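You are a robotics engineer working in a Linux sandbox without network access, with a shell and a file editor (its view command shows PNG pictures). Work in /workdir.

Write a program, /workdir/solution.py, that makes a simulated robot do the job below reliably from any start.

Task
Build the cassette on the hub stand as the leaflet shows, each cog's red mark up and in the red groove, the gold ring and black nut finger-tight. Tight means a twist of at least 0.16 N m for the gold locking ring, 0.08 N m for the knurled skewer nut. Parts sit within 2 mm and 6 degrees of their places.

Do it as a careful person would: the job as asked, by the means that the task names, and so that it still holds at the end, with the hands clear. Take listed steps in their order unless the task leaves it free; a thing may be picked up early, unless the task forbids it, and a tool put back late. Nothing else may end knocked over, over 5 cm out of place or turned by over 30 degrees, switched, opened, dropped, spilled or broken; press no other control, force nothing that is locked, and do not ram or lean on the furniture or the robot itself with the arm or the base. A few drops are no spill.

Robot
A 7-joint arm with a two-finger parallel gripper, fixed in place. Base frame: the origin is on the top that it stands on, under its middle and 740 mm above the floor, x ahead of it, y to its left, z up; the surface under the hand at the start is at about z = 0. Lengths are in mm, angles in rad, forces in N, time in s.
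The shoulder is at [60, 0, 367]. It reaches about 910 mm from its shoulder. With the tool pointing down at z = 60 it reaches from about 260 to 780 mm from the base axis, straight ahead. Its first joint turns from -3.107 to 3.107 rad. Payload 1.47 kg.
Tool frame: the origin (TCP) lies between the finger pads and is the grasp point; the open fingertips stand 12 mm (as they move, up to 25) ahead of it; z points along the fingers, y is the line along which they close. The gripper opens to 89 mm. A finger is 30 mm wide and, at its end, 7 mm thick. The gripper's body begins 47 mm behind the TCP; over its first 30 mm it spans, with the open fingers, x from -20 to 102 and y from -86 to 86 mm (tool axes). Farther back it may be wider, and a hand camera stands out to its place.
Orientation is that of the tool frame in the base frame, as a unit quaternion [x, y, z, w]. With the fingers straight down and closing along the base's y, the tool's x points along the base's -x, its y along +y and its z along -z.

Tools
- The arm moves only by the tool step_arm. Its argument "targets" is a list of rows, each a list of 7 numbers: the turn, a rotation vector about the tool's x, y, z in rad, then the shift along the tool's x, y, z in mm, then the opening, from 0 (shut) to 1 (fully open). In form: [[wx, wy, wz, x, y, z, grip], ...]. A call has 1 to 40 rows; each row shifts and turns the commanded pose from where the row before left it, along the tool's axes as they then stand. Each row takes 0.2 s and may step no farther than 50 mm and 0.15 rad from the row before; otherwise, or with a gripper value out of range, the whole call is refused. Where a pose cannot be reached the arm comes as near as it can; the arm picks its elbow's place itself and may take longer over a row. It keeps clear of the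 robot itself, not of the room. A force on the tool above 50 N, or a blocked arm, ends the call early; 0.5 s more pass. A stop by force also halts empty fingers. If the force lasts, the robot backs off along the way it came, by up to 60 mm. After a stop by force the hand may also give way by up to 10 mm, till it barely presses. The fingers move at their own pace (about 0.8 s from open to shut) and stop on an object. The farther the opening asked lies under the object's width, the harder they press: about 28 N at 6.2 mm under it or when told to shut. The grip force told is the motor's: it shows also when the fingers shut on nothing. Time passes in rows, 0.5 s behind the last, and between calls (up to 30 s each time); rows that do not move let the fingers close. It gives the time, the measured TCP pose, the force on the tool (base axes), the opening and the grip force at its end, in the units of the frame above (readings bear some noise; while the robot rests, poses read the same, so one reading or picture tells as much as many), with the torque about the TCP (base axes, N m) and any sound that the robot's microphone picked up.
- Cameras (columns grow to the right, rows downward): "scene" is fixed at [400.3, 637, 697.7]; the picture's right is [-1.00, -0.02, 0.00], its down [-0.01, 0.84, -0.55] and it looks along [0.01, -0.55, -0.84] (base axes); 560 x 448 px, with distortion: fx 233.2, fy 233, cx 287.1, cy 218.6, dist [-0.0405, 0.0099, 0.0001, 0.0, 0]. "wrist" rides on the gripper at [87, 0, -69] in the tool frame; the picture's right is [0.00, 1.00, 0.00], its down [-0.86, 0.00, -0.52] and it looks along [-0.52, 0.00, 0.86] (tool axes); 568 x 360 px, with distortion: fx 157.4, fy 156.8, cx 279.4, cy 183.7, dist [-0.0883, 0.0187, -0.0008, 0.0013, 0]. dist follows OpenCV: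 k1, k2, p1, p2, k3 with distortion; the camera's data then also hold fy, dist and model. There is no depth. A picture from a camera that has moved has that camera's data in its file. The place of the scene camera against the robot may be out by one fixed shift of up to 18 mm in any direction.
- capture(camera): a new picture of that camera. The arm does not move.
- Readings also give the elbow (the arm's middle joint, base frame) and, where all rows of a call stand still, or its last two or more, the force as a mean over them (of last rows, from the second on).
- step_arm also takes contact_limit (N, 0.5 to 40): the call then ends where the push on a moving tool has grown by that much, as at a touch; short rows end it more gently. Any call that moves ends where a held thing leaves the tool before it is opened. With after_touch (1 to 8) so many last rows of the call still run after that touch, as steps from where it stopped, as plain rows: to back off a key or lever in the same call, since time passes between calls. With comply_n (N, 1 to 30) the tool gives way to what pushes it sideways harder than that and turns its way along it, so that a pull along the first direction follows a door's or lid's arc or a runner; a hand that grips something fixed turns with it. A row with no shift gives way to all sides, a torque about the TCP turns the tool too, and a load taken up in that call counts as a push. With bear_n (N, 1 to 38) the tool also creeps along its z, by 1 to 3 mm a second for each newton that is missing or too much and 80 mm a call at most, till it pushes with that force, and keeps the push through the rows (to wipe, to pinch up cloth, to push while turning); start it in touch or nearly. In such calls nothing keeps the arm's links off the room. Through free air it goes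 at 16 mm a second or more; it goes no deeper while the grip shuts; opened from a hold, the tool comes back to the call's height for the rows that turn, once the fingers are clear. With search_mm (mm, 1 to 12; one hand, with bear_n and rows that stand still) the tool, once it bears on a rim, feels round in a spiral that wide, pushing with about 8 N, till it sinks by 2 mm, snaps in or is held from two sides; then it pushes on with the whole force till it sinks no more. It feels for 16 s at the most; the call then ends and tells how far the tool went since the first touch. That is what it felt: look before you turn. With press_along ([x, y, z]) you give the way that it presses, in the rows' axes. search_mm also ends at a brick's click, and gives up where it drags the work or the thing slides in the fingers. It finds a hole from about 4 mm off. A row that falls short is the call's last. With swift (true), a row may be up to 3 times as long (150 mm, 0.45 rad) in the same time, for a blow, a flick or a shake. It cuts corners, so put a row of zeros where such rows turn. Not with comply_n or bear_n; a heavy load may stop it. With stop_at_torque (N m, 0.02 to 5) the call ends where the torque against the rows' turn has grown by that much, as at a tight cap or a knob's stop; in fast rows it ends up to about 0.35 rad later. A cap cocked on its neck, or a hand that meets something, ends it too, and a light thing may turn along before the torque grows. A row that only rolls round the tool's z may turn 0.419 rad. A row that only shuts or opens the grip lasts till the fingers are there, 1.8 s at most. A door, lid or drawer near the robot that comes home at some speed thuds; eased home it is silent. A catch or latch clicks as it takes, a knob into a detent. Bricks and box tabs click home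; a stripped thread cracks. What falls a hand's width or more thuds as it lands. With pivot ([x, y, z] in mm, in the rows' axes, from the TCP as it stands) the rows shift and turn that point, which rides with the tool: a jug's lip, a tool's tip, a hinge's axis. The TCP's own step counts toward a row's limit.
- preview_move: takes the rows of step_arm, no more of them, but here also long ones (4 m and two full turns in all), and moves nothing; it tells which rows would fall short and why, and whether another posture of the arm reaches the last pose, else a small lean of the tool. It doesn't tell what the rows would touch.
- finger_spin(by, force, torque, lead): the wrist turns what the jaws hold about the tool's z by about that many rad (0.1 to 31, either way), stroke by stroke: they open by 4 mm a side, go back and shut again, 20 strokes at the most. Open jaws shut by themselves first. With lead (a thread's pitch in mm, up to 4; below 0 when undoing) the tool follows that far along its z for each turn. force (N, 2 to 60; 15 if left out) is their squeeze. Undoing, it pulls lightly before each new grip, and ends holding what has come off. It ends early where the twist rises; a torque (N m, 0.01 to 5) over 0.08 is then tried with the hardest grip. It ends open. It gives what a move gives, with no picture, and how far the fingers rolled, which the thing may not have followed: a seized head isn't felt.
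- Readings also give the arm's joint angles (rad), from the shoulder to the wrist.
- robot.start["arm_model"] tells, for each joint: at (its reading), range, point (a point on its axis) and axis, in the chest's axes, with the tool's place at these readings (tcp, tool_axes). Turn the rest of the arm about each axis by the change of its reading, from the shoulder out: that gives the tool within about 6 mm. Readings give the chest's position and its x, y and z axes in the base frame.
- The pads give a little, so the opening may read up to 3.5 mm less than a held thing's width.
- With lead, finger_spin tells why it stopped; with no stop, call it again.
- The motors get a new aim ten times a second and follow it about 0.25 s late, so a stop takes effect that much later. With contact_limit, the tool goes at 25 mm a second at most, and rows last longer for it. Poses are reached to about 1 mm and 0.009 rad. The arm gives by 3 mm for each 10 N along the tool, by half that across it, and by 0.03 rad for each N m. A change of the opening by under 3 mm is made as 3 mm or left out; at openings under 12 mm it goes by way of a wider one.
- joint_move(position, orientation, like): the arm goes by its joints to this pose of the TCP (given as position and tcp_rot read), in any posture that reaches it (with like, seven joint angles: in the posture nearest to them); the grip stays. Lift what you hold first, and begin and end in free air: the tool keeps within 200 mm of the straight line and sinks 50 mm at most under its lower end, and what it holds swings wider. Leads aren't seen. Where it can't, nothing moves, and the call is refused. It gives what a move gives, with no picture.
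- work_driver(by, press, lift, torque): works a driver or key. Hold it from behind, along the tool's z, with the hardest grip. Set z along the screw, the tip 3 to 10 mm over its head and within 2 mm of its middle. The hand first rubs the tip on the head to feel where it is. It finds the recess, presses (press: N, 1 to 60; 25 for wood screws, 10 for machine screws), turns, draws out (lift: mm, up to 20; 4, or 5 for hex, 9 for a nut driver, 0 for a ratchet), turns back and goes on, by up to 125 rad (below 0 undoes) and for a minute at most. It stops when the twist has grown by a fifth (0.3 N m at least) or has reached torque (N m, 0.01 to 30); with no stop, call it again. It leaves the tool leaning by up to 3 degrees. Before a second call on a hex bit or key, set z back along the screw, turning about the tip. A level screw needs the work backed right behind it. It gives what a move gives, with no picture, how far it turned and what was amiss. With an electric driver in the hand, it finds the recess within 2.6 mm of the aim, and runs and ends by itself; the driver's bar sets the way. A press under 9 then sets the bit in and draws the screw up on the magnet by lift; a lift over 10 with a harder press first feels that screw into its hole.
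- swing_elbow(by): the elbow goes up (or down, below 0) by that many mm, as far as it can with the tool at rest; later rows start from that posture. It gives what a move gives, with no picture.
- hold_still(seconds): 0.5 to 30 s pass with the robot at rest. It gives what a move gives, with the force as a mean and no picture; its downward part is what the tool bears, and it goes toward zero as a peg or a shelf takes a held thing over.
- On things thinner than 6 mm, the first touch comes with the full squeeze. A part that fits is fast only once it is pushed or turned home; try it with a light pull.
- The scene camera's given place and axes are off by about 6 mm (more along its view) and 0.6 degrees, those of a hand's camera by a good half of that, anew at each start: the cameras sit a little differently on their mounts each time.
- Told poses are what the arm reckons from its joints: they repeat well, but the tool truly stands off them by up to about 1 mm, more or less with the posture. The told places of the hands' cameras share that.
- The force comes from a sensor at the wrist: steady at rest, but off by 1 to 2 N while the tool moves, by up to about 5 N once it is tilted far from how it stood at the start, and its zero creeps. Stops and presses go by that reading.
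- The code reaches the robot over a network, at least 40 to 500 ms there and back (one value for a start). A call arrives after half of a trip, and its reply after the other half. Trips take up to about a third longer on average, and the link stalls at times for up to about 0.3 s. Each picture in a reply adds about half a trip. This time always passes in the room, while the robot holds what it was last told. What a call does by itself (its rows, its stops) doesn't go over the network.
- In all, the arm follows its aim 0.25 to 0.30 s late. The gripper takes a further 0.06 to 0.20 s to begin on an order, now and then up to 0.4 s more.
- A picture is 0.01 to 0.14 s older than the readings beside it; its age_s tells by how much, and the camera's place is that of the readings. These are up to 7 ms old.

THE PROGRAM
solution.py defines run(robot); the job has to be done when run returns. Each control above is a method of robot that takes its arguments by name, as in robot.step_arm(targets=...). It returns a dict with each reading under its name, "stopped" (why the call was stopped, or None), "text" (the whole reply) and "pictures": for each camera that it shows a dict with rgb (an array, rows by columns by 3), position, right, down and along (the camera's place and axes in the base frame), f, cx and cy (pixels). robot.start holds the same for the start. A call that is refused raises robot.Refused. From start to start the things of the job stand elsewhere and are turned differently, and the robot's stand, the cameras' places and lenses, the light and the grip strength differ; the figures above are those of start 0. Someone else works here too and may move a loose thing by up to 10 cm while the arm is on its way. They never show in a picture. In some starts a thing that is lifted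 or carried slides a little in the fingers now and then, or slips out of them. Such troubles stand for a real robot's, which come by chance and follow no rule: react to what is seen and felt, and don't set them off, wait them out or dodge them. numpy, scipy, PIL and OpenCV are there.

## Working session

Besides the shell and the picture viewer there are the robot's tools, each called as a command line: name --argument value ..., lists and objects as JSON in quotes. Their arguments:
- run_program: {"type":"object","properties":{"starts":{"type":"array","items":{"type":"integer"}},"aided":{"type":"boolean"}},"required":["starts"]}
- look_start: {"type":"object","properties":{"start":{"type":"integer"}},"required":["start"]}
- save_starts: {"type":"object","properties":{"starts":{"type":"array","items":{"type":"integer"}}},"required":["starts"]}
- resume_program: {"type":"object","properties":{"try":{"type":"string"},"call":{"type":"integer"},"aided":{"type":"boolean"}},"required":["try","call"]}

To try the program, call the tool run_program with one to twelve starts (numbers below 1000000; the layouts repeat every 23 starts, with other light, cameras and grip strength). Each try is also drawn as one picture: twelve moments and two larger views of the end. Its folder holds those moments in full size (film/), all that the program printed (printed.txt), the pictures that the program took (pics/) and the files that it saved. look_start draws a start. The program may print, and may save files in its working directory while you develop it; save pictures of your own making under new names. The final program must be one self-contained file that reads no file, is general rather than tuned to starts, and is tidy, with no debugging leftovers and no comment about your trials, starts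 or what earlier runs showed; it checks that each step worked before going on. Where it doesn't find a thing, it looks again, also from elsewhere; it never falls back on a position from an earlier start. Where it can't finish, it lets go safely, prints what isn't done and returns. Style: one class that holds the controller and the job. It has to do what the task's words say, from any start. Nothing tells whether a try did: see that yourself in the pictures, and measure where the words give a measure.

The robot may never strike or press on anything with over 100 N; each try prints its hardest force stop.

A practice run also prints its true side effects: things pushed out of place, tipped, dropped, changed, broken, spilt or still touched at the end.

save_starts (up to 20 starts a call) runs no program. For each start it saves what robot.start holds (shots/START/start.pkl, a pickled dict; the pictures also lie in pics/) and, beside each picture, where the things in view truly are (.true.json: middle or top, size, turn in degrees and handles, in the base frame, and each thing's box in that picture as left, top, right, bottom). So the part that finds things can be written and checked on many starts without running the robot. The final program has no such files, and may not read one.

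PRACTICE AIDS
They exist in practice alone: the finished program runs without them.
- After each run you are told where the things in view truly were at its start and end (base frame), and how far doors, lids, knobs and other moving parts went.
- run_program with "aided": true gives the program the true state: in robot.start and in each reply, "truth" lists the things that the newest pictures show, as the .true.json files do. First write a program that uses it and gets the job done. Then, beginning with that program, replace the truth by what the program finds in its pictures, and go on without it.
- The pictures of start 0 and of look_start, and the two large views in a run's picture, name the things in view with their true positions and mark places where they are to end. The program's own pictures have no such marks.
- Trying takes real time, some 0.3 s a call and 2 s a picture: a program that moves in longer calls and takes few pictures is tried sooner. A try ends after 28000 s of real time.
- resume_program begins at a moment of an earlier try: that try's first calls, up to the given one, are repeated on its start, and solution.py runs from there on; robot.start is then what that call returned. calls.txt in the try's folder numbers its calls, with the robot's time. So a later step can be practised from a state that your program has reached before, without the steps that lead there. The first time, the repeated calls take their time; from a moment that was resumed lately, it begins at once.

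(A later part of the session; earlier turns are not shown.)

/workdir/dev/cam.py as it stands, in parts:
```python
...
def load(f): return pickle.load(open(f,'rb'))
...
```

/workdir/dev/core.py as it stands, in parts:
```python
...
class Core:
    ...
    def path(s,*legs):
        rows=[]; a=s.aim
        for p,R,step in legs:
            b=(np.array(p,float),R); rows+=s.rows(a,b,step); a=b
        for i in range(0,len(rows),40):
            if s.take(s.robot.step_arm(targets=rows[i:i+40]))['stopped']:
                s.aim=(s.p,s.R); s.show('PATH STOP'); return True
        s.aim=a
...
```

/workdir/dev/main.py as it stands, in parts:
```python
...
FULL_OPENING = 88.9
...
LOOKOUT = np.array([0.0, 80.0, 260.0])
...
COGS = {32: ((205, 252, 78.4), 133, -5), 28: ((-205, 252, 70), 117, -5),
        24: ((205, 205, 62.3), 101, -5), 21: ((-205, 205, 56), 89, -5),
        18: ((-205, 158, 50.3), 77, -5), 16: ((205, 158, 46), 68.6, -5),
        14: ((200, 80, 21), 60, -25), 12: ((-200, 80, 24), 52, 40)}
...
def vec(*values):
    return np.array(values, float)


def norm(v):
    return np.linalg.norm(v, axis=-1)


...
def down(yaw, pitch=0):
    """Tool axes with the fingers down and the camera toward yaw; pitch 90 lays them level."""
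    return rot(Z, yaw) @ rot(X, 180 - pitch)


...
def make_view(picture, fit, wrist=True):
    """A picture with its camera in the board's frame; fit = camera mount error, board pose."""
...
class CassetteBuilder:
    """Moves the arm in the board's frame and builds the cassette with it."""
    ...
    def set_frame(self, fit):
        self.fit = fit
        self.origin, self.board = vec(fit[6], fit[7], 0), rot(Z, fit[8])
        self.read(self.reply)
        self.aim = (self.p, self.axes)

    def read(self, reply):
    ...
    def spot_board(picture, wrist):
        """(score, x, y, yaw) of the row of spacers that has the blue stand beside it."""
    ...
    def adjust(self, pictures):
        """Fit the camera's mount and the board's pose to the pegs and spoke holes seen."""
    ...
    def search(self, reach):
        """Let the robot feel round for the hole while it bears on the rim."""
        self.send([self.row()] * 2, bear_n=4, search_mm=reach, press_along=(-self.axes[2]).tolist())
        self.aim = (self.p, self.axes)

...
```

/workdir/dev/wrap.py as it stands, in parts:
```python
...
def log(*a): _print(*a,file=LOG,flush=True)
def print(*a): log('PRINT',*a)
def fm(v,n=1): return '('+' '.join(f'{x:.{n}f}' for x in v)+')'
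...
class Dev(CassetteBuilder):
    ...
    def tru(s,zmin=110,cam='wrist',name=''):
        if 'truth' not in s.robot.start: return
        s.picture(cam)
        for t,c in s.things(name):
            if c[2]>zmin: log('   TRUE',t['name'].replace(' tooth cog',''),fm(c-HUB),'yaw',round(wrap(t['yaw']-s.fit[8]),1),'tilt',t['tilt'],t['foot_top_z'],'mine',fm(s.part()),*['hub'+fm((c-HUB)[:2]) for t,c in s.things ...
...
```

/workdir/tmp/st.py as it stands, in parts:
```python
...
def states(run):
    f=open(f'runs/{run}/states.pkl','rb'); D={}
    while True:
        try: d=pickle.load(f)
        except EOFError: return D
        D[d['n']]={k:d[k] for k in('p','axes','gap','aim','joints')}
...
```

View /workdir/runs/042_start146/film.png

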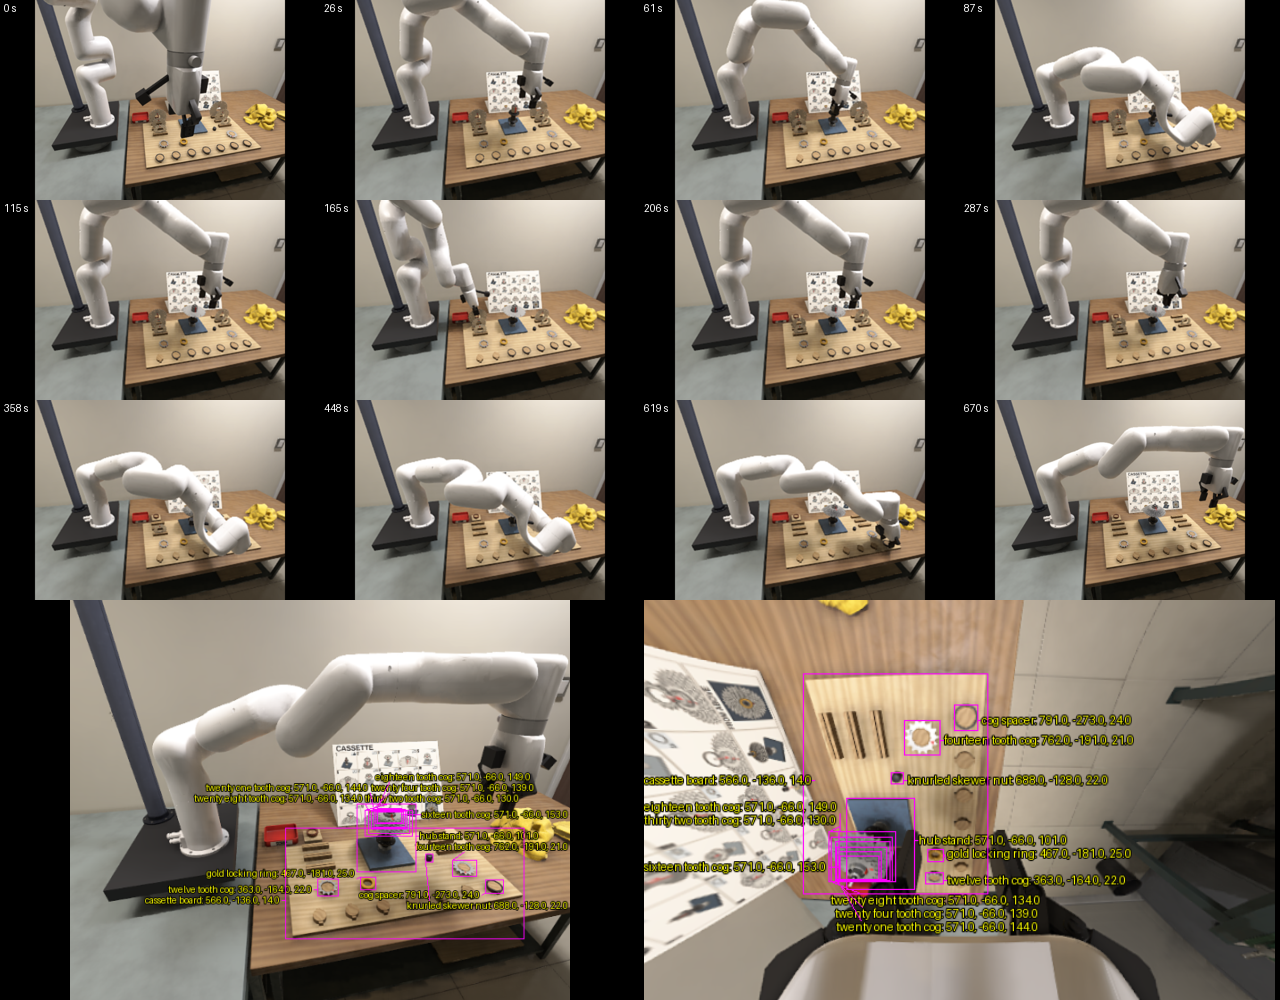

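```bash
cd /workdir && cat > dev/re.py <<'EOF'

import json, glob, os
def load_pic(f):
    d=json.load(open(f[:-4]+'.json')); d['rgb']=cv2.imread(f)[...,::-1].copy(); return d
def revive(robot,table):
    """table: list of (run, call, part index); picks by the robot's time"""
    def when(run,call): return float(open(f'/workdir/runs/{run}/calls.txt').read().split('\n')[call-1].split()[1])
    run,call,index,*more=min(table,key=lambda t:abs(when(t[0],t[1])-robot.start['time']))
    s=Dev(robot); s.n=call
    if s.model is None: s.model=pickle.load(open('/workdir/runs/036_start124/states.pkl','rb'))['model']
    pics=[load_pic(f) for f in sorted(glob.glob(f'/workdir/runs/{run}/pics/*_wrist.png'))[1:7]]
    found=s.spot_board(pics[0],True); s.set_frame(np.r_[np.zeros(6),found[1:]])
    fit,sound=s.adjust(pics[:5]); s.set_frame(fit); log(run,call,'fit',fm(fit,3),sound)
    s.first_view=make_view(pics[5],fit); s.left=s.left[index:]
    s.aim=(LOOKOUT,down(0)); s.opening=FULL_OPENING
    return s
EOF
cat > dev/e8.py <<'EOF'

def run(robot):
    s=revive(robot,[('042_start146',257,12),('042_start160',279,13),('042_start145',200,9)])
    part=s.left[0]; log(part.name,fm(s.p))
    take=s.take
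    def tk(part,place,axes,*a):
        log('TAKE',fm(place),'x',fm(axes[:,0],2),'z',fm(axes[:,2],2),'q',fm(s.joints,2))
        try: take(part,place,axes,*a)
        finally: log('q',fm(s.joints,2))
    s.take=tk
    try:
        (s.fetch_racked if part.racked else s.fetch_lying)(part)
        getattr(s,'mount_'+part.kind)(part)
    except RuntimeError as e: log('ERR',e,s.reply['text'])
    s.tru(0)
EOF
cat dev/main.py dev/wrap.py dev/re.py dev/e8.py > solution.py; sed -n 199,216p runs/042_start145/calls.txt | tr '\n' ';'
```

```text
199 409.5 s capture;200 412.4 s joint_move;201 414.9 s step_arm;202 417.6 s step_arm;203 419.7 s step_arm;204 420.7 s step_arm;205 427.6 s step_arm;206 428.4 s step_arm;207 433.9 s step_arm;208 436.1 s step_arm;209 444.1 s step_arm;210 445.4 s step_arm;211 446.7 s step_arm;212 448.1 s step_arm;213 453.1 s joint_move;214 454.7 s step_arm;215 454.7 s capture;216 457.5 s joint_move;
```

resume_program --try "runs/042_start160" --call 279 --aided true

```text
start 160: the program crashed; ended at 579 s after 1 calls; force stops 0; side effects: none; picture: runs/043_start160/film.png
truly, at the start (base frame, mm): cog spacer middle [308.0, -166.0, 24.0], turned -4.0 degrees; thirty two tooth cog middle [764.0, 52.0, 78.0], turned 176.0 degrees; cog spacer middle [386.0, -172.0, 24.0], turned -4.0 degrees; twenty eight tooth cog middle [355.0, 83.0, 70.0], turned 176.0 degrees; cog spacer middle [463.0, -178.0, 24.0], turned -4.0 degrees; twenty four tooth cog middle [761.0, 5.0, 62.0], turned 176.0 degrees; cog spacer middle [541.0, -184.0, 24.0], turned -4.0 degrees; twenty one tooth cog middle [352.0, 36.0, 56.0], turned 176.0 degrees; cog spacer middle [619.0, -189.0, 24.0], turned -4.0 degrees; eighteen tooth cog middle [348.0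, -11.0, 50.0], turned 176.0 degrees; cog spacer middle [697.0, -195.0, 24.0], turned -4.0 degrees; sixteen tooth cog middle [757.0, -42.0, 46.0], turned 176.0 degrees; cog spacer middle [774.0, -201.0, 24.0], turned -4.0 degrees; fourteen tooth cog middle [747.0, -119.0, 21.0], turned -29.0 degrees; twelve tooth cog middle [348.0, -89.0, 22.0], turned 36.0 degrees; gold locking ring middle [452.0, -107.0, 25.0], turned -4.0 degrees
truly, at the end (base frame, mm): thirty two tooth cog middle [556.0, 8.0, 130.0], turned -4.0 degrees; twenty eight tooth cog middle [555.0, 8.0, 135.0], turned -4.0 degrees; twenty four tooth cog middle [555.0, 8.0, 139.0], turned -4.0 degrees; twenty one tooth cog middle [555.0, 8.0, 144.0], turned -5.0 degrees; eighteen tooth cog middle [556.0, 8.0, 149.0], turned -5.0 degrees; sixteen tooth cog middle [556.0, 8.0, 153.0], turned -4.0 degrees; cog spacer middle [556.0, 8.0, 156.0], turned -3.0 degrees; fourteen tooth cog middle [747.0, -119.0, 21.0], turned -29.0 degrees; twelve tooth cog middle [348.0, -89.0, 22.0], turned 36.0 degrees; gold locking ring middle [452.0, -107.0, 25.0], turned -4.0 degrees; knurled skewer nut middle [657.0, -46.0, 22.0], turned 23.0 degrees; cassette board middle [550.0, -62.0, 14.0], turned -4.0 degrees; hub stand middle [556.0, 8.0, 101.0], turned -4.0 degrees; yellow cycling jersey middle [1058.0, -31.0, 35.0], its own corners (two of the hem, then the upper outer ends) [[1119.0, -11.0, 1.0], [1066.0, -54.0, 1.0], [953.0, -12.0, 1.0], [1036.0, 10.0, 1.0]], the middle of its top edge [1044.0, -8.0, 77.0], 17% lying open; cassette leaflet middle [671.0, 269.0, 133.0], turned -21.0 degrees
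Traceback (most recent call last):
  File "solution.py", line 1197, in run
    (s.fetch_racked if part.racked else s.fetch_lying)(part)
    ~~~~~~~~~~~~~~~~~~~~~~~~~~~~~~~~~~~~~~~~~~~~~~~~~~^^^^^^
  File "solution.py", line 621, in fetch_lying
    self.reach_over(part, place + 22 * Z, axes)
    ~~~~~~~~~~~~~~~^^^^^^^^^^^^^^^^^^^^^^^^^^^^
  File "solution.py", line 588, in reach_over
    self.arrive((self.inward(place, height), axes, 45), (place, axes, 45))
    ~~~~~~~~~~~^^^^^^^^^^^^^^^^^^^^^^^^^^^^^^^^^^^^^^^^^^^^^^^^^^^^^^^^^^^
  File "solution.py", line 295, in arrive
    self.glide(*legs)
    ~~~~~~~~~~^^^^^^^
  File "solution.py", line 280, in glide
    if self.follow(legs):
       ~~~~~~~~~~~^^^^^^
  File "solution.py", line 277, in follow
    return self.send(rows, **options)
           ~~~~~~~~~^^^^^^^^^^^^^^^^^
  File "solution.py", line 260, in send
    self.read(self.robot.step_arm(targets=rows[first:first + 40], **options))
    ~~~~~~~~~^^^^^^^^^^^^^^^^^^^^^^^^^^^^^^^^^^^^^^^^^^^^^^^^^^^^^^^^^^^^^^^^
  File "solution.py", line 1136, in read
    pickle.dump({k:v for k,v in s.__dict__.items() if k not in('robot','reply','truth')},STATES); STATES.flush()
    ~~~~~~~~~~~^^^^^^^^^^^^^^^^^^^^^^^^^^^^^^^^^^^^^^^^^^^^^^^^^^^^^^^^^^^^^^^^^^^^^^^^^^^^^^^^^
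AttributeError: Can't get local object 'run.<locals>.tk'
```

resume_program --try "runs/042_start146" --call 257 --aided true

```text
start 146: the program crashed; ended at 557 s after 1 calls; force stops 0; side effects: none; picture: runs/044_start146/film.png
truly, at the start (base frame, mm): cog spacer middle [324.0, -241.0, 24.0], turned -4.0 degrees; thirty two tooth cog middle [779.0, -20.0, 78.0], turned 176.0 degrees; cog spacer middle [402.0, -247.0, 24.0], turned -4.0 degrees; twenty eight tooth cog middle [370.0, 8.0, 70.0], turned 176.0 degrees; cog spacer middle [479.0, -252.0, 24.0], turned -4.0 degrees; twenty four tooth cog middle [776.0, -67.0, 62.0], turned 176.0 degrees; cog spacer middle [557.0, -257.0, 24.0], turned -4.0 degrees; twenty one tooth cog middle [367.0, -39.0, 56.0], turned 176.0 degrees; cog spacer middle [635.0, -263.0, 24.0], turned -4.0 degrees; eighteen tooth cog middle [364.0, -86.0, 50.0], turned 176.0 degrees; cog spacer middle [713.0, -268.0, 24.0], turned -4.0 degrees; sixteen tooth cog middle [773.0, -114.0, 46.0], turned 176.0 degrees; cog spacer middle [791.0, -273.0, 24.0], turned -4.0 degrees; fourteen tooth cog middle [762.0, -191.0, 21.0], turned -29.0 degrees; twelve tooth cog middle [363.0, -164.0, 22.0], turned 36.0 degrees; gold locking ring middle [467.0, -181.0, 25.0], turned -4.0 degrees
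truly, at the end (base frame, mm): thirty two tooth cog middle [570.0, -66.0, 130.0], turned -4.0 degrees; twenty eight tooth cog middle [570.0, -66.0, 135.0], turned -4.0 degrees; twenty four tooth cog middle [570.0, -66.0, 139.0], turned -4.0 degrees; twenty one tooth cog middle [570.0, -66.0, 144.0], turned -4.0 degrees; eighteen tooth cog middle [570.0, -66.0, 149.0], turned -4.0 degrees; sixteen tooth cog middle [570.0, -66.0, 160.0], turned -4.0 degrees; cog spacer middle [791.0, -273.0, 24.0], turned -4.0 degrees; fourteen tooth cog middle [762.0, -191.0, 21.0], turned -29.0 degrees; twelve tooth cog middle [363.0, -164.0, 22.0], turned 36.0 degrees; gold locking ring middle [467.0, -181.0, 25.0], turned -4.0 degrees; knurled skewer nut middle [688.0, -128.0, 22.0], turned 3.0 degrees; cassette board middle [566.0, -136.0, 14.0], turned -4.0 degrees; hub stand middle [571.0, -66.0, 101.0], turned -4.0 degrees; yellow cycling jersey middle [1073.0, -102.0, 35.0], its own corners (two of the hem, then the upper outer ends) [[1134.0, -81.0, 1.0], [1081.0, -125.0, 1.0], [968.0, -83.0, 1.0], [1051.0, -61.0, 1.0]], the middle of its top edge [1059.0, -79.0, 77.0], 17% lying open
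Traceback (most recent call last):
  File "solution.py", line 1197, in run
    (s.fetch_racked if part.racked else s.fetch_lying)(part)
    ~~~~~~~~~~~~~~~~~~~~~~~~~~~~~~~~~~~~~~~~~~~~~~~~~~^^^^^^
  File "solution.py", line 621, in fetch_lying
    self.reach_over(part, place + 22 * Z, axes)
    ~~~~~~~~~~~~~~~^^^^^^^^^^^^^^^^^^^^^^^^^^^^
  File "solution.py", line 588, in reach_over
    self.arrive((self.inward(place, height), axes, 45), (place, axes, 45))
    ~~~~~~~~~~~^^^^^^^^^^^^^^^^^^^^^^^^^^^^^^^^^^^^^^^^^^^^^^^^^^^^^^^^^^^
  File "solution.py", line 295, in arrive
    self.glide(*legs)
    ~~~~~~~~~~^^^^^^^
  File "solution.py", line 280, in glide
    if self.follow(legs):
       ~~~~~~~~~~~^^^^^^
  File "solution.py", line 277, in follow
    return self.send(rows, **options)
           ~~~~~~~~~^^^^^^^^^^^^^^^^^
  File "solution.py", line 260, in send
    self.read(self.robot.step_arm(targets=rows[first:first + 40], **options))
    ~~~~~~~~~^^^^^^^^^^^^^^^^^^^^^^^^^^^^^^^^^^^^^^^^^^^^^^^^^^^^^^^^^^^^^^^^
  File "solution.py", line 1136, in read
    pickle.dump({k:v for k,v in s.__dict__.items() if k not in('robot','reply','truth')},STATES); STATES.flush()
    ~~~~~~~~~~~^^^^^^^^^^^^^^^^^^^^^^^^^^^^^^^^^^^^^^^^^^^^^^^^^^^^^^^^^^^^^^^^^^^^^^^^^^^^^^^^^
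AttributeError: Can't get local object 'run.<locals>.tk'
```

resume_program --try "runs/042_start145" --call 200 --aided true

```text
start 145: the program crashed; ended at 416 s after 1 calls; force stops 0; side effects: none; picture: runs/045_start145/film.png
truly, at the start (base frame, mm): cog spacer middle [334.0, 140.0, 24.0], turned 50.0 degrees; thirty two tooth cog middle [426.0, 637.0, 78.0], turned -130.0 degrees; cog spacer middle [385.0, 199.0, 24.0], turned 50.0 degrees; twenty eight tooth cog middle [161.0, 324.0, 70.0], turned -130.0 degrees; cog spacer middle [435.0, 259.0, 24.0], turned 50.0 degrees; twenty four tooth cog middle [461.0, 607.0, 62.0], turned -130.0 degrees; cog spacer middle [485.0, 318.0, 24.0], turned 50.0 degrees; twenty one tooth cog middle [197.0, 294.0, 56.0], turned -130.0 degrees; cog spacer middle [536.0, 378.0, 24.0], turned 50.0 degrees; eighteen tooth cog middle [232.0, 264.0, 50.0], turned -130.0 degrees; cog spacer middle [586.0, 437.0, 24.0], turned 50.0 degrees; sixteen tooth cog middle [497.0, 577.0, 46.0], turned -130.0 degrees; cog spacer middle [636.0, 497.0, 24.0], turned 50.0 degrees; fourteen tooth cog middle [553.0, 523.0, 21.0], turned 25.0 degrees; twelve tooth cog middle [295.0, 217.0, 22.0], turned 90.0 degrees; gold locking ring middle [371.0, 291.0, 25.0], turned 50.0 degrees
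truly, at the end (base frame, mm): thirty two tooth cog middle [340.0, 442.0, 130.0], turned 48.0 degrees; twenty eight tooth cog middle [341.0, 442.0, 135.0], turned 48.0 degrees; twenty four tooth cog middle [341.0, 442.0, 139.0], turned 48.0 degrees; twenty one tooth cog middle [341.0, 442.0, 144.0], turned 49.0 degrees; cog spacer middle [341.0, 442.0, 147.0], turned 50.0 degrees; eighteen tooth cog middle [232.0, 263.0, 50.0], turned -130.0 degrees; cog spacer middle [586.0, 437.0, 24.0], turned 50.0 degrees; sixteen tooth cog middle [497.0, 577.0, 46.0], turned -130.0 degrees; cog spacer middle [637.0, 497.0, 24.0], turned 50.0 degrees; fourteen tooth cog middle [554.0, 523.0, 21.0], turned 25.0 degrees; twelve tooth cog middle [295.0, 217.0, 22.0], turned 90.0 degrees; gold locking ring middle [371.0, 291.0, 25.0], turned 50.0 degrees; knurled skewer nut middle [453.0, 532.0, 22.0], turned -35.0 degrees; rusty bearing middle [103.0, 373.0, 24.0], turned -130.0 degrees; hub stand middle [341.0, 442.0, 101.0], turned 49.0 degrees; scrap tray middle [24.0, 303.0, 13.0], turned 50.0 degrees
Traceback (most recent call last):
  File "solution.py", line 1197, in run
    (s.fetch_racked if part.racked else s.fetch_lying)(part)
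    ~~~~~~~~~~~~~~~~~~~~~~~~~~~~~~~~~~~~~~~~~~~~~~~~~~^^^^^^
  File "solution.py", line 638, in fetch_racked
    self.reach_over(part, place + (part.width / 2 - 15) * up, axes)
    ~~~~~~~~~~~~~~~^^^^^^^^^^^^^^^^^^^^^^^^^^^^^^^^^^^^^^^^^^^^^^^^
  File "solution.py", line 588, in reach_over
    self.arrive((self.inward(place, height), axes, 45), (place, axes, 45))
    ~~~~~~~~~~~^^^^^^^^^^^^^^^^^^^^^^^^^^^^^^^^^^^^^^^^^^^^^^^^^^^^^^^^^^^
  File "solution.py", line 295, in arrive
    self.glide(*legs)
    ~~~~~~~~~~^^^^^^^
  File "solution.py", line 280, in glide
    if self.follow(legs):
       ~~~~~~~~~~~^^^^^^
  File "solution.py", line 277, in follow
    return self.send(rows, **options)
           ~~~~~~~~~^^^^^^^^^^^^^^^^^
  File "solution.py", line 260, in send
    self.read(self.robot.step_arm(targets=rows[first:first + 40], **options))
    ~~~~~~~~~^^^^^^^^^^^^^^^^^^^^^^^^^^^^^^^^^^^^^^^^^^^^^^^^^^^^^^^^^^^^^^^^
  File "solution.py", line 1136, in read
    pickle.dump({k:v for k,v in s.__dict__.items() if k not in('robot','reply','truth')},STATES); STATES.flush()
    ~~~~~~~~~~~^^^^^^^^^^^^^^^^^^^^^^^^^^^^^^^^^^^^^^^^^^^^^^^^^^^^^^^^^^^^^^^^^^^^^^^^^^^^^^^^^
AttributeError: Can't get local object 'run.<locals>.tk'
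```

```bash
cd /workdir && cat > dev/e8.py <<'EOF'

def tk(s,part,place,axes,*a):
    log('TAKE',fm(place),'x',fm(axes[:,0],2),'z',fm(axes[:,2],2),'q',fm(s.joints,2))
    try: CassetteBuilder.take(s,part,place,axes,*a)
    finally: log('q',fm(s.joints,2))
Dev.take=tk
def run(robot):
    s=revive(robot,[('042_start146',257,12),('042_start160',279,13),('042_start145',200,9)])
    part=s.left[0]; log(part.name,fm(s.p))
    try:
        (s.fetch_racked if part.racked else s.fetch_lying)(part)
        getattr(s,'mount_'+part.kind)(part)
    except RuntimeError as e: log('ERR',e,s.reply['text'])
    s.tru(0)
EOF
cat dev/main.py dev/wrap.py dev/re.py dev/e8.py > solution.py
```

```text
(no output)
```

resume_program --try "runs/042_start160" --call 279 --aided true

```text
start 160: the program ran to its end; ended at 612 s after 16 calls; force stops 0; side effects: cog is still touched; picture: runs/046_start160/film.png
truly, at the start (base frame, mm): cog spacer middle [308.0, -166.0, 24.0], turned -4.0 degrees; thirty two tooth cog middle [764.0, 52.0, 78.0], turned 176.0 degrees; cog spacer middle [386.0, -172.0, 24.0], turned -4.0 degrees; twenty eight tooth cog middle [355.0, 83.0, 70.0], turned 176.0 degrees; cog spacer middle [463.0, -178.0, 24.0], turned -4.0 degrees; twenty four tooth cog middle [761.0, 5.0, 62.0], turned 176.0 degrees; cog spacer middle [541.0, -184.0, 24.0], turned -4.0 degrees; twenty one tooth cog middle [352.0, 36.0, 56.0], turned 176.0 degrees; cog spacer middle [619.0, -189.0, 24.0], turned -4.0 degrees; eighteen tooth cog middle [348.0, -11.0, 50.0], turned 176.0 degrees; cog spacer middle [697.0, -195.0, 24.0], turned -4.0 degrees; sixteen tooth cog middle [757.0, -42.0, 46.0], turned 176.0 degrees; cog spacer middle [774.0, -201.0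, 24.0], turned -4.0 degrees; fourteen tooth cog middle [747.0, -119.0, 21.0], turned -29.0 degrees; twelve tooth cog middle [348.0, -89.0, 22.0], turned 36.0 degrees; gold locking ring middle [452.0, -107.0, 25.0], turned -4.0 degrees
truly, at the end (base frame, mm): thirty two tooth cog middle [556.0, 8.0, 130.0], turned -4.0 degrees; twenty eight tooth cog middle [555.0, 8.0, 134.0], turned -4.0 degrees; twenty four tooth cog middle [556.0, 8.0, 139.0], turned -4.0 degrees; twenty one tooth cog middle [556.0, 8.0, 144.0], turned -4.0 degrees; eighteen tooth cog middle [556.0, 8.0, 149.0], turned -4.0 degrees; sixteen tooth cog middle [556.0, 8.0, 153.0], turned -4.0 degrees; fourteen tooth cog middle [556.0, 8.0, 158.0], turned -5.0 degrees; twelve tooth cog middle [348.0, -89.0, 22.0], turned 36.0 degrees; gold locking ring middle [452.0, -107.0, 25.0], turned -4.0 degrees; knurled skewer nut middle [657.0, -46.0, 22.0], turned 23.0 degrees; hub stand middle [556.0, 8.0, 101.0], turned -4.0 degrees; cassette board middle [550.0, -62.0, 14.0], turned -4.0 degrees; rusty bearing middle [361.0, 158.0, 24.0], turned 176.0 degrees; cassette leaflet middle [671.0, 269.0, 133.0], turned -21.0 degrees; scrap tray middle [257.0, 180.0, 13.0], turned -4.0 degrees
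```

resume_program --try "runs/042_start145" --call 200 --aided true

```text
start 145: the program ran to its end; ended at 419 s after 3 calls; force stops 0; side effects: cog is still touched; picture: runs/047_start145/film.png
truly, at the start (base frame, mm): cog spacer middle [334.0, 140.0, 24.0], turned 50.0 degrees; thirty two tooth cog middle [426.0, 637.0, 78.0], turned -130.0 degrees; cog spacer middle [385.0, 199.0, 24.0], turned 50.0 degrees; twenty eight tooth cog middle [161.0, 324.0, 70.0], turned -130.0 degrees; cog spacer middle [435.0, 259.0, 24.0], turned 50.0 degrees; twenty four tooth cog middle [461.0, 607.0, 62.0], turned -130.0 degrees; cog spacer middle [485.0, 318.0, 24.0], turned 50.0 degrees; twenty one tooth cog middle [197.0, 294.0, 56.0], turned -130.0 degrees; cog spacer middle [536.0, 378.0, 24.0], turned 50.0 degrees; eighteen tooth cog middle [232.0, 264.0, 50.0], turned -130.0 degrees; cog spacer middle [586.0, 437.0, 24.0], turned 50.0 degrees; sixteen tooth cog middle [497.0, 577.0, 46.0], turned -130.0 degrees; cog spacer middle [636.0, 497.0, 24.0], turned 50.0 degrees; fourteen tooth cog middle [553.0, 523.0, 21.0], turned 25.0 degrees; twelve tooth cog middle [295.0, 217.0, 22.0], turned 90.0 degrees; gold locking ring middle [371.0, 291.0, 25.0], turned 50.0 degrees
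truly, at the end (base frame, mm): thirty two tooth cog middle [340.0, 442.0, 130.0], turned 48.0 degrees; twenty eight tooth cog middle [341.0, 442.0, 135.0], turned 48.0 degrees; twenty four tooth cog middle [341.0, 442.0, 139.0], turned 48.0 degrees; twenty one tooth cog middle [341.0, 442.0, 144.0], turned 49.0 degrees; cog spacer middle [341.0, 442.0, 147.0], turned 50.0 degrees; eighteen tooth cog middle [233.0, 263.0, 50.0], turned -130.0 degrees; cog spacer middle [586.0, 437.0, 24.0], turned 50.0 degrees; sixteen tooth cog middle [497.0, 577.0, 46.0], turned -130.0 degrees; cog spacer middle [637.0, 497.0, 24.0], turned 50.0 degrees; fourteen tooth cog middle [554.0, 523.0, 21.0], turned 25.0 degrees; twelve tooth cog middle [295.0, 217.0, 22.0], turned 90.0 degrees; gold locking ring middle [371.0, 291.0, 25.0], turned 50.0 degrees; knurled skewer nut middle [453.0, 532.0, 22.0], turned -35.0 degrees; rusty bearing middle [103.0, 373.0, 24.0], turned -130.0 degrees; scrap tray middle [24.0, 303.0, 13.0], turned 50.0 degrees; hub stand middle [341.0, 442.0, 101.0], turned 49.0 degrees
```

```bash
cd /workdir && cut -c1-260 runs/046_start160/log.txt; echo; cut -c1-300 runs/047_start145/log.txt | grep -v TRUE
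```

```text
042_start160 279 fit (0.300 2.901 -3.070 0.002 0.006 -0.003 540.982 -182.435 -4.126) True
the 14-tooth cog (0.2 80.0 259.4)
280 579s reach_over P(200.9 79.7 61.9) e(0.9 -0.3 0.8) F(0.1 -0.1 0.7)  g 70.8 
TAKE (200.0 80.0 39.1) x (0.98 -0.21 0.00) z (-0.00 -0.00 -1.00) q (-0.15 1.19 -0.03 0.95 0.03 1.00 0.10)
281 582s take/feel P(200.3 80.4 38.5) e(0.3 0.4 -0.6) F(0.0 -0.2 0.7)  g 70.8 
282 584s take/grip P(200.4 80.3 39.2) e(0.4 0.3 0.1) F(0.1 -0.2 0.9)  g 60.3 
q (-0.15 1.24 -0.03 0.93 0.03 0.98 0.10)
283 588s carry H(-0.3 0.3 218.9) e(-0.4 0.4 -0.1) F(0.1 -0.6 0.0)  g 60.3 
   TRUE fourteen (0.3 -1.0 219.0) yaw -0.9 tilt 2 [217.0, 221.0] mine (-0.3 0.3 218.9) hub(1.3 -0.9)
285 589s feel_centre H(0.2 0.2 181.3) e(0.1 0.2 0.3) F(0.0 -0.4 0.3)  g 60.3 
286 592s feel_centre H(0.1 14.4 180.5)  F(0.2 -1.1 0.0)  g 60.3 STOP
287 594s feel_centre H(-12.0 -7.2 181.6)  F(0.9 0.1 0.0)  g 60.3 STOP
288 597s feel_centre H(12.2 -7.0 180.4)  F(-0.4 -0.0 0.1)  g 60.3 STOP
OFFSET (0.0 0.2)
289 599s feel_depth H(-0.7 2.8 171.1) e(-0.3 0.5 0.1) F(0.2 -0.2 0.2)  g 60.3 
290 601s feel_depth/feel H(0.5 2.6 164.1)  F(-0.1 -0.1 1.1)  g 60.3 STOP
DEPTH 0.1
291 602s engage H(-0.7 -0.4 168.3) e(-0.7 -0.5 0.3) F(0.1 0.0 0.1)  g 60.3 
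292 604s engage/feel H(-0.5 -0.1 163.5)  F(0.7 -0.6 0.3)  g 60.3 STOP
293 610s engage/search H(0.1 -0.1 157.8)  F(0.9 -0.4 3.8)  g 60.3 STOP the tool went since the first touch: [-0.4, -0.1, -0.1] stopped in row 2: it sank and bears again, or is held from two sides; =M
294 612s sink/feel H(0.1 -0.1 157.9)  F(0.0 -0.2 2.0)  g 60.3 STOP
   TRUE thirty two (1.3 -0.9 130.0) yaw 0.1 tilt 0 [129.0, 131.0] mine (0.1 -0.1 157.9) hub(1.3 -0.9)
   TRUE twenty eight (0.3 -1.0 134.0) yaw 0.1 tilt 0 [133.0, 136.0] mine (0.1 -0.1 157.9) hub(1.3 -0.9)
   TRUE twenty four (1.3 -0.9 139.0) yaw 0.1 tilt 0 [138.0, 141.0] mine (0.1 -0.1 157.9) hub(1.3 -0.9)
   TRUE twenty one (1.3 -0.9 144.0) yaw 0.1 tilt 1 [143.0, 145.0] mine (0.1 -0.1 157.9) hub(1.3 -0.9)
   TRUE eighteen (1.3 -0.9 149.0) yaw 0.1 tilt 1 [147.0, 150.0] mine (0.1 -0.1 157.9) hub(1.3 -0.9)
   TRUE sixteen (1.3 -0.9 153.0) yaw 0.1 tilt 1 [152.0, 155.0] mine (0.1 -0.1 157.9) hub(1.3 -0.9)
   TRUE cog spacer (1.3 -0.9 156.0) yaw 0.1 tilt 1 [154.0, 157.0] mine (0.1 -0.1 157.9) hub(1.3 -0.9)
   TRUE fourteen (1.3 -0.9 158.0) yaw -0.9 tilt 2 [156.0, 160.0] mine (0.1 -0.1 157.9) hub(1.3 -0.9)
   TRUE twelve (-199.2 -112.6 22.0) yaw 40.1 tilt 0 [20.0, 25.0] mine (0.1 -0.1 157.9) hub(1.3 -0.9)
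   TRUE gold locking ring (-94.2 -123.1 25.0) yaw 0.1 tilt 0 [20.0, 30.0] mine (0.1 -0.1 157.9) hub(1.3 -0.9)
   TRUE knurled skewer nut (105.9 -47.5 22.0) yaw 27.1 tilt 0 [12.0, 32.0] mine (0.1 -0.1 157.9) hub(1.3 -0.9)
   TRUE hub stand (1.3 -0.9 101.0) yaw 0.1 tilt 0 [12.0, 189.0] mine (0.1 -0.1 157.9) hub(1.3 -0.9)
   TRUE cassette board (0.3 -71.1 14.0) yaw 0.1 tilt 0 [0.0, 28.0] mine (0.1 -0.1 157.9) hub(1.3 -0.9)
   TRUE rusty bearing (-204.0 134.7 24.0) yaw -179.9 tilt 0 [20.0, 27.0] mine (0.1 -0.1 157.9) hub(1.3 -0.9)
   TRUE cassette leaflet (97.2 267.7 133.0) yaw -16.9 tilt 0 [0.0, 265.0] mine (0.1 -0.1 157.9) hub(1.3 -0.9)
   TRUE scrap tray (-309.3 149.2 13.0) yaw 0.1 tilt 0 [0.0, 26.0] mine (0.1 -0.1 157.9) hub(1.3 -0.9)

042_start145 200 fit (4.310 3.760 -0.299 0.007 -0.003 0.004 484.219 318.464 49.520) True
the 18-tooth cog (0.7 80.1 260.0)
201 416s reach_over P(-218.0 157.5 121.2) e(-0.3 -0.5 0.1) F(0.2 -0.2 0.2)  g 19.6 
TAKE (-217.7 158.0 97.6) x (0.97 -0.00 0.26) z (0.26 -0.00 -0.97) q (0.52 -0.09 0.51 3.04 -0.03 -0.08 0.21)
202 418s take/feel P(-213.8 165.1 113.2)  F(-0.4 -0.5 4.1)  g 19.9 STOP
q (0.02 0.01 0.76 2.94 -0.94 -0.06 0.85)
ERR the fingers met something beside it time: 418.4
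position: [219.8, 263.0, 113.2]
tcp_rot: [0.9, 0.418, 0.101, -0.064]
force: [0.1, -0.6, 4.1]
wrist_torque: [-0.05, 0.06, 0.01]
finger_gap: 19.9
grasp_force: 0.0
joint angles: [0.019, 0.009, 0.764, 2.936, -0.935, -0.056, 0.853]
elbow: [100.0, 36.9, 659.9]
joints allow a turn about the tool's z of: [3.491, -4.014]
chest position: [0.2, -0.1, 367.1]
chest axes: [[1.0, 0.0, 0.0], [0.0, 1.0, 0.0], [0.0, 0.0, 1.0]]
stopped in row 5: the force on the tool changed by as much as was asked; the commanded pose now lies on the row's line, as far along as the tool got
```

```bash
cd /workdir && cat > tmp/t20.py <<'EOF'
import pickle,glob,re,sys,numpy as np
sys.path.insert(0,'dev'); from main import *
rows=[]
for r in sorted(glob.glob('runs/03[56]_*')):
    S={}
    f=open(r+'/states.pkl','rb')
    while True:
        try: d=pickle.load(f)
        except EOFError: break
        S[d['n']]=(d['joints'],d['origin'],d['board'],d['p'],d['aim'])
    name=None; out=[]; z14=''
    for l in open(r+'/log.txt'):
        if l.startswith('=='): name=l.strip(); first=True
        if 'take/feel' in l and first and re.search('(18|21|28)-tooth',name):
            first=False; n=int(l.split()[0]); q,o,b,p,aim=S[n]; t=int(re.search(r'(\d+)-tooth',name)[1])
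            q0=S[n-1][0]
            rows.append((round(norm((o+b@vec(*COGS[t][0]))[:2])),t,r[-3:],q0[[1,3,5]].round(2),q[[1,3,4,5]].round(2),(p-aim[0]).round(1),'STOP' in l))
        if name and '14-tooth' in name and ('take/' in l or 'DEPTH' in l): z14+=' '+(re.search(r'P\((.*?)\)',l)[1].split()[2] if 'take' in l else l.strip())
    print(r[-3:],z14,end=' | ')
print()
for r in sorted(rows,key=lambda r:r[0])[:42]: print(*r)
EOF
python tmp/t20.py
```

```text
112  37.5 37.6 37.0 37.1 37.1 37.0 37.3 DEPTH -0.3 | 113  38.2 38.5 DEPTH 0.3 | 114  39.3 39.1 DEPTH 0.1 | 115  39.2 39.1 DEPTH 0.0 | 116  39.4 39.7 DEPTH 0.1 | 117  39.9 40.0 DEPTH -0.1 | 118  38.9 39.2 DEPTH -0.2 | 119  39.5 39.7 38.9 38.8 38.7 38.7 38.9 DEPTH -0.1 | 120  39.0 39.1 DEPTH -0.3 | 121  38.8 39.2 DEPTH 0.1 | 122  39.8 40.2 DEPTH 0.0 | 123  37.5 37.8 DEPTH 0.4 | 124  37.4 37.8 DEPTH -0.1 | 125  39.7 39.6 DEPTH 0.0 | 126  39.1 39.4 DEPTH -0.0 | 127  39.2 39.3 DEPTH -0.1 | 128  38.1 37.9 DEPTH -0.2 | 129  39.9 39.0 DEPTH 0.2 | 130  39.5 39.5 DEPTH 0.5 | 131  38.6 38.6 DEPTH -0.1 | 132  39.3 39.3 DEPTH -0.2 | 134  39.1 39.0 37.7 37.8 37.8 37.7 37.9 DEPTH -0.1 | 135  38.3 38.6 DEPTH -0.2 | 139  38.0 38.4 DEPTH 0.4 | 
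296 28 132 [-0.52  3.07  0.51] [-0.25  3.08  0.26  0.23] [0.4 0.2 0.5] False
297 21 132 [-0.38  3.11  0.33] [-0.17  3.1   0.18  0.12] [ 0.5 -0.2  0.3] False
304 18 131 [-0.32  3.14  0.22] [-0.13  3.13  0.1   0.04] [-0.2  0.3 -0. ] False
305 18 132 [-0.29  3.12  0.21] [-0.11  3.11  0.18  0.04] [ 0.1 -0.3 -0. ] False
306 21 120 [-0.41  3.14  0.3 ] [-0.18  3.14  0.17  0.08] [ 0.  -0.5  0.1] False
308 28 120 [-0.58  3.12  0.48] [-0.29  3.13  0.24  0.18] [0.1 0.6 0.2] False
311 21 131 [-0.37  3.12  0.27] [-0.16  3.12  0.11  0.05] [ 0.   0.1 -0.2] False
312 18 120 [-0.3   3.14  0.17] [-0.11  3.12  0.2  -0.  ] [ 0.4  0.4 -0.2] False
318 28 129 [-0.52  3.11  0.4 ] [-0.23  3.12  0.27  0.1 ] [-0.  -0.   0.1] False
326 28 131 [-0.49  3.09  0.37] [-0.22  3.1  -0.04  0.08] [0.1 0.4 0.2] False
326 28 134 [-0.54  3.14  0.36] [-0.22  3.14  0.24  0.04] [ 0.7 -0.3 -0.3] False
327 21 134 [-0.35  3.15  0.15] [-0.12  3.13  0.22 -0.07] [1.  0.  0.7] False
328 21 126 [-0.34  3.15  0.13] [-0.11  3.14  0.19 -0.09] [-0.1 -0.1  0.5] False
331 28 126 [-0.53  3.14  0.33] [-0.21  3.14  0.22  0.  ] [-0.   0.2 -0. ] False
332 21 129 [-0.3   3.12  0.12] [-0.12  3.1   0.36 -0.09] [ 0.3 -0.6 -0.1] False
333 18 126 [-0.23  3.14  0.02] [-0.06  3.12 -0.08 -0.15] [ 0.3 -0.2  0.4] False
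334 18 134 [-0.22  3.13  0.01] [-0.09  3.12  0.01 -0.16] [-0.3  0.2 -0.3] False
338 18 112 [-0.21  3.15 -0.04] [-0.01  3.13 -0.09 -0.21] [ 0.   0.8 -0.3] False
338 18 113 [-0.16  3.09 -0.03] [ 0.15  2.85 -1.73  0.1 ] [ 0.7 -0.2  0.1] False
339 18 135 [-0.2   3.14 -0.04] [-0.01  3.13 -0.08 -0.21] [-0.1  0.5  0.1] False
340 21 112 [-0.3   3.15  0.06] [-0.06  3.13  0.21 -0.17] [ 0.6 -0.1  0. ] False
340 18 117 [-0.21  3.14 -0.03] [ 0.05  2.87 -1.85  0.03] [0.  0.4 0.4] False
341 18 128 [-0.2   3.14 -0.04] [ 0.06  2.84 -1.98  0.01] [ 0.4  0.2 -0.1] False
341 21 135 [-0.29  3.15  0.04] [-0.05  3.13  0.22 -0.18] [ 0.   0.  -0.6] False
342 21 113 [-0.22  3.06  0.04] [ 0.05  2.85 -1.58  0.04] [ 0.9 -0.6  0.3] False
343 18 115 [-0.14  3.07 -0.06] [ 0.11  2.8  -1.82  0.04] [ 0.5 -0.6 -0.1] False
346 18 121 [-0.14  2.98  0.08] [ 0.07  2.81 -2.02 -0.01] [-0.3 -0.1  0.6] False
348 28 112 [-0.47  3.12  0.23] [-0.24  2.96 -1.51  0.22] [0.  0.2 0.9] False
348 21 116 [-0.26  3.14 -0.  ] [-0.03  3.12 -0.04 -0.22] [-0.7  0.  -0.4] False
349 18 114 [-0.16  3.13 -0.09] [ 0.03  3.11  0.07 -0.25] [ 0.5  0.4 -0.5] False
349 21 115 [-0.19  3.03  0.04] [ 0.16  2.82 -1.59  0.18] [-0.1  0.  -0.3] False
349 28 135 [-0.46  3.12  0.22] [-0.21  2.95 -1.52  0.19] [-0.   0.4 -0.1] False
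349 21 139 [-0.26  3.14  0.  ] [-0.03  3.12 -0.03 -0.21] [-0.2 -0.4 -0.2] False
350 28 116 [-0.46  3.13  0.21] [-0.13  3.12  0.23 -0.11] [0.8 0.5 0.2] False
351 28 139 [-0.45  3.12  0.21] [-0.13  3.12  0.2  -0.1 ] [ 0.6  0.7 -0.1] False
352 18 122 [-0.09  3.04 -0.08] [ 0.02  3.   -0.4  -0.13] [ 1.2 -1.5  9.3] True
352 21 128 [-0.26  3.1   0.05] [ 0.01  2.88 -1.67  0.04] [ 0.1 -0.7  0. ] False
352 18 129 [-0.2   3.07 -0.01] [-0.2   3.05  0.44 -0.17] [0.5 0.1 0.2] False
353 28 113 [-0.32  2.99  0.21] [-0.03  2.88 -1.14  0.09] [0.1 0.6 0.2] False
353 18 116 [-0.16  3.1  -0.08] [-0.11  3.09  0.13 -0.24] [-0.2  0.3 -0.6] False
353 21 117 [-0.26  3.09  0.05] [ 0.01  2.88 -1.63  0.05] [-0.2 -0.7 -0.1] False
354 21 114 [-0.25  3.12  0.01] [ 0.05  2.84 -1.87  0.  ] [ 0.5  0.1 -0.4] False
```

```bash
cd /workdir && for r in 035_start112 035_start119 036_start134; do echo $r; sed -n '/== the 14/,/FOUND/p' runs/$r/log.txt | grep -v "track\|MOVE\|locate\|find" | cut -c1-200; done; grep -h "PRINT" runs/03[156]_*/log.txt | cut -c1-90 | sort | uniq -c
```

```text
035_start112
== the 14-tooth cog
273 612s withdraw P(-0.6 192.5 239.7) e(-0.7 -0.1 -0.3) F(-0.4 -0.4 0.2)  g 49.1 
278 624s reach_over P(200.8 80.0 62.5) e(0.8 0.0 1.4) F(-0.2 -0.2 -0.2)  g 71.0 
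279 625s reach_over P(199.7 80.3 60.1) e(-0.3 0.3 -1.0) F(-0.5 0.3 0.0)  g 71.0 
280 628s take/feel P(199.5 80.2 37.5) e(-0.5 0.2 -1.6) F(-0.3 -0.4 -0.1)  g 71.0 
281 630s take/grip P(199.4 80.2 37.6) e(-0.6 0.2 -1.5) F(-0.4 -0.3 0.1)  g 60.5 
282 631s carry P(198.6 80.4 55.5)  F(-0.5 -0.0 -0.4)  g 53.4 STOP stopped in row 5: the held thing left the tool; =M
PRINT Trouble with the 14-tooth cog: stopped in row 5: the held thing left the tool; the commanded pose is now the measured one
283 632s mount/grip P(198.6 80.4 55.4) e(0.0 0.0 -0.1) F(-0.4 -0.2 -0.2)  g 53.4 
284 635s withdraw P(169.6 80.6 239.9) e(-0.4 0.2 -0.1) F(-0.4 -0.2 -0.1)  g 53.4 
FIT 3.38 (200.1 80.5 20.5) (-0.03 0.00 1.00)
FOUND (200.0 80.0 21.0) n (0.00 -0.00 1.00) mark (-0.43 -0.90 0.00) []
035_start119
== the 14-tooth cog
289 581s withdraw P(-0.7 193.1 240.1) e(-0.6 0.9 0.1) F(-0.3 0.2 -0.3)  g 49.3 
294 592s reach_over P(200.4 80.1 61.8) e(0.4 0.1 0.7) F(-0.1 0.4 -0.1)  g 70.7 
295 593s take/feel P(200.6 80.4 39.5) e(0.6 0.4 0.4) F(-0.3 0.1 -0.1)  g 70.7 
296 596s take/grip P(200.8 80.4 39.7) e(0.8 0.4 0.6) F(-0.1 0.2 0.2)  g 60.5 
297 598s carry P(200.4 80.2 65.5)  F(-0.1 0.4 0.0)  g 52.7 STOP stopped in row 6: the held thing left the tool; =M
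PRINT Trouble with the 14-tooth cog: stopped in row 6: the held thing left the tool; the commanded pose is now the measured one
298 598s mount/grip P(200.2 80.1 65.0) e(-0.2 -0.1 -0.5) F(-0.1 0.3 0.0)  g 52.7 
299 600s withdraw P(169.6 79.8 239.0) e(-0.4 -0.4 -1.0) F(-0.3 0.1 -0.9)  g 52.7 
FIT 3.41 (199.8 80.1 21.1) (-0.06 -0.02 1.00)
FOUND (200.0 80.0 21.0) n (-0.00 0.00 1.00) mark (-0.43 -0.90 0.00) []
036_start134
== the 14-tooth cog
302 604s withdraw P(0.3 193.1 241.0) e(-0.9 0.7 1.0) F(0.1 -0.8 -0.7)  g 49.1 
307 614s reach_over P(200.5 80.6 60.7) e(0.5 0.6 -0.4) F(0.2 -1.0 -1.3)  g 70.8 
308 615s take/feel P(200.6 80.4 39.1) e(0.6 0.4 -0.0) F(0.2 -0.7 -0.5)  g 70.8 
309 617s take/grip P(200.4 80.5 39.0) e(0.4 0.5 -0.1) F(-0.1 -0.8 -0.7)  g 60.5 
310 621s carry P(75.6 150.4 209.1)  F(-0.1 -0.8 -0.7)  g 52.7 STOP heard: thud stopped in row 13: the held thing left the tool; =M
PRINT Trouble with the 14-tooth cog: stopped in row 13: the held thing left the tool; the commanded pose is now the measured one
311 621s mount/grip P(75.6 150.4 209.1) e(0.0 0.0 0.0) F(-0.2 -0.8 -0.9)  g 52.7 
312 623s withdraw P(75.5 150.2 239.9) e(-0.1 -0.2 -0.1) F(-0.1 -0.5 -0.8)  g 52.7 
FIT 3.46 (94.1 134.6 20.7) (0.22 -0.03 0.97)
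FOUND (94.1 134.6 19.8) n (0.22 -0.03 0.97) mark (-0.67 -0.73 0.13) []
      1 PRINT Stopped: it found no way there; nothing moved. Not done: the 18-tooth cog, spacer 6,
      1 PRINT Stopped: it found no way there; nothing moved. Not done: the 28-tooth cog, spacer 3,
      1 PRINT Stopped: spacer 6 could not be fitted. Not done: spacer 6, the 16-tooth cog, spacer 
      1 PRINT Stopped: spacer 7 could not be fitted. Not done: spacer 7, the 14-tooth cog, the 12-
      7 PRINT Stopped: the gold ring does not get tight. Not done: the gold ring, the skewer nut
      3 PRINT Stopped: the skewer nut could not be fitted. Not done: the skewer nut
      1 PRINT Trouble with spacer 1: it does not go on
      1 PRINT Trouble with spacer 6: it does not go on
      4 PRINT Trouble with spacer 6: its hole is not round the skewer
      2 PRINT Trouble with spacer 7: it does not go on
      3 PRINT Trouble with spacer 7: its hole is not round the skewer
      1 PRINT Trouble with the 14-tooth cog: stopped in row 13: the held thing left the tool; the 
      1 PRINT Trouble with the 14-tooth cog: stopped in row 5: the held thing left the tool; the c
      1 PRINT Trouble with the 14-tooth cog: stopped in row 6: the held thing left the tool; the c
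      1 PRINT Trouble with the 16-tooth cog: stopped in row 4: the held thing left the tool; the c
      1 PRINT Trouble with the 18-tooth cog: stopped in row 4: the held thing left the tool; the c
      1 PRINT Trouble with the 18-tooth cog: stopped in row 5: the held thing left the tool; the c
      1 PRINT Trouble with the 18-tooth cog: the fingers met something beside it
      1 PRINT Trouble with the 24-tooth cog: stopped in row 5: the held thing left the tool; the c
      5 PRINT Trouble with the skewer nut: a place is out of reach
      3 PRINT Trouble with the skewer nut: it is not in sight
      9 PRINT Trouble with the skewer nut: stopped in row 5: the force on the tool passed its limi
      1 PRINT Trouble with the skewer nut: stopped in row 6: the force on the tool passed its limi
      1 PRINT Trouble with the skewer nut: the fingers did not get it
```

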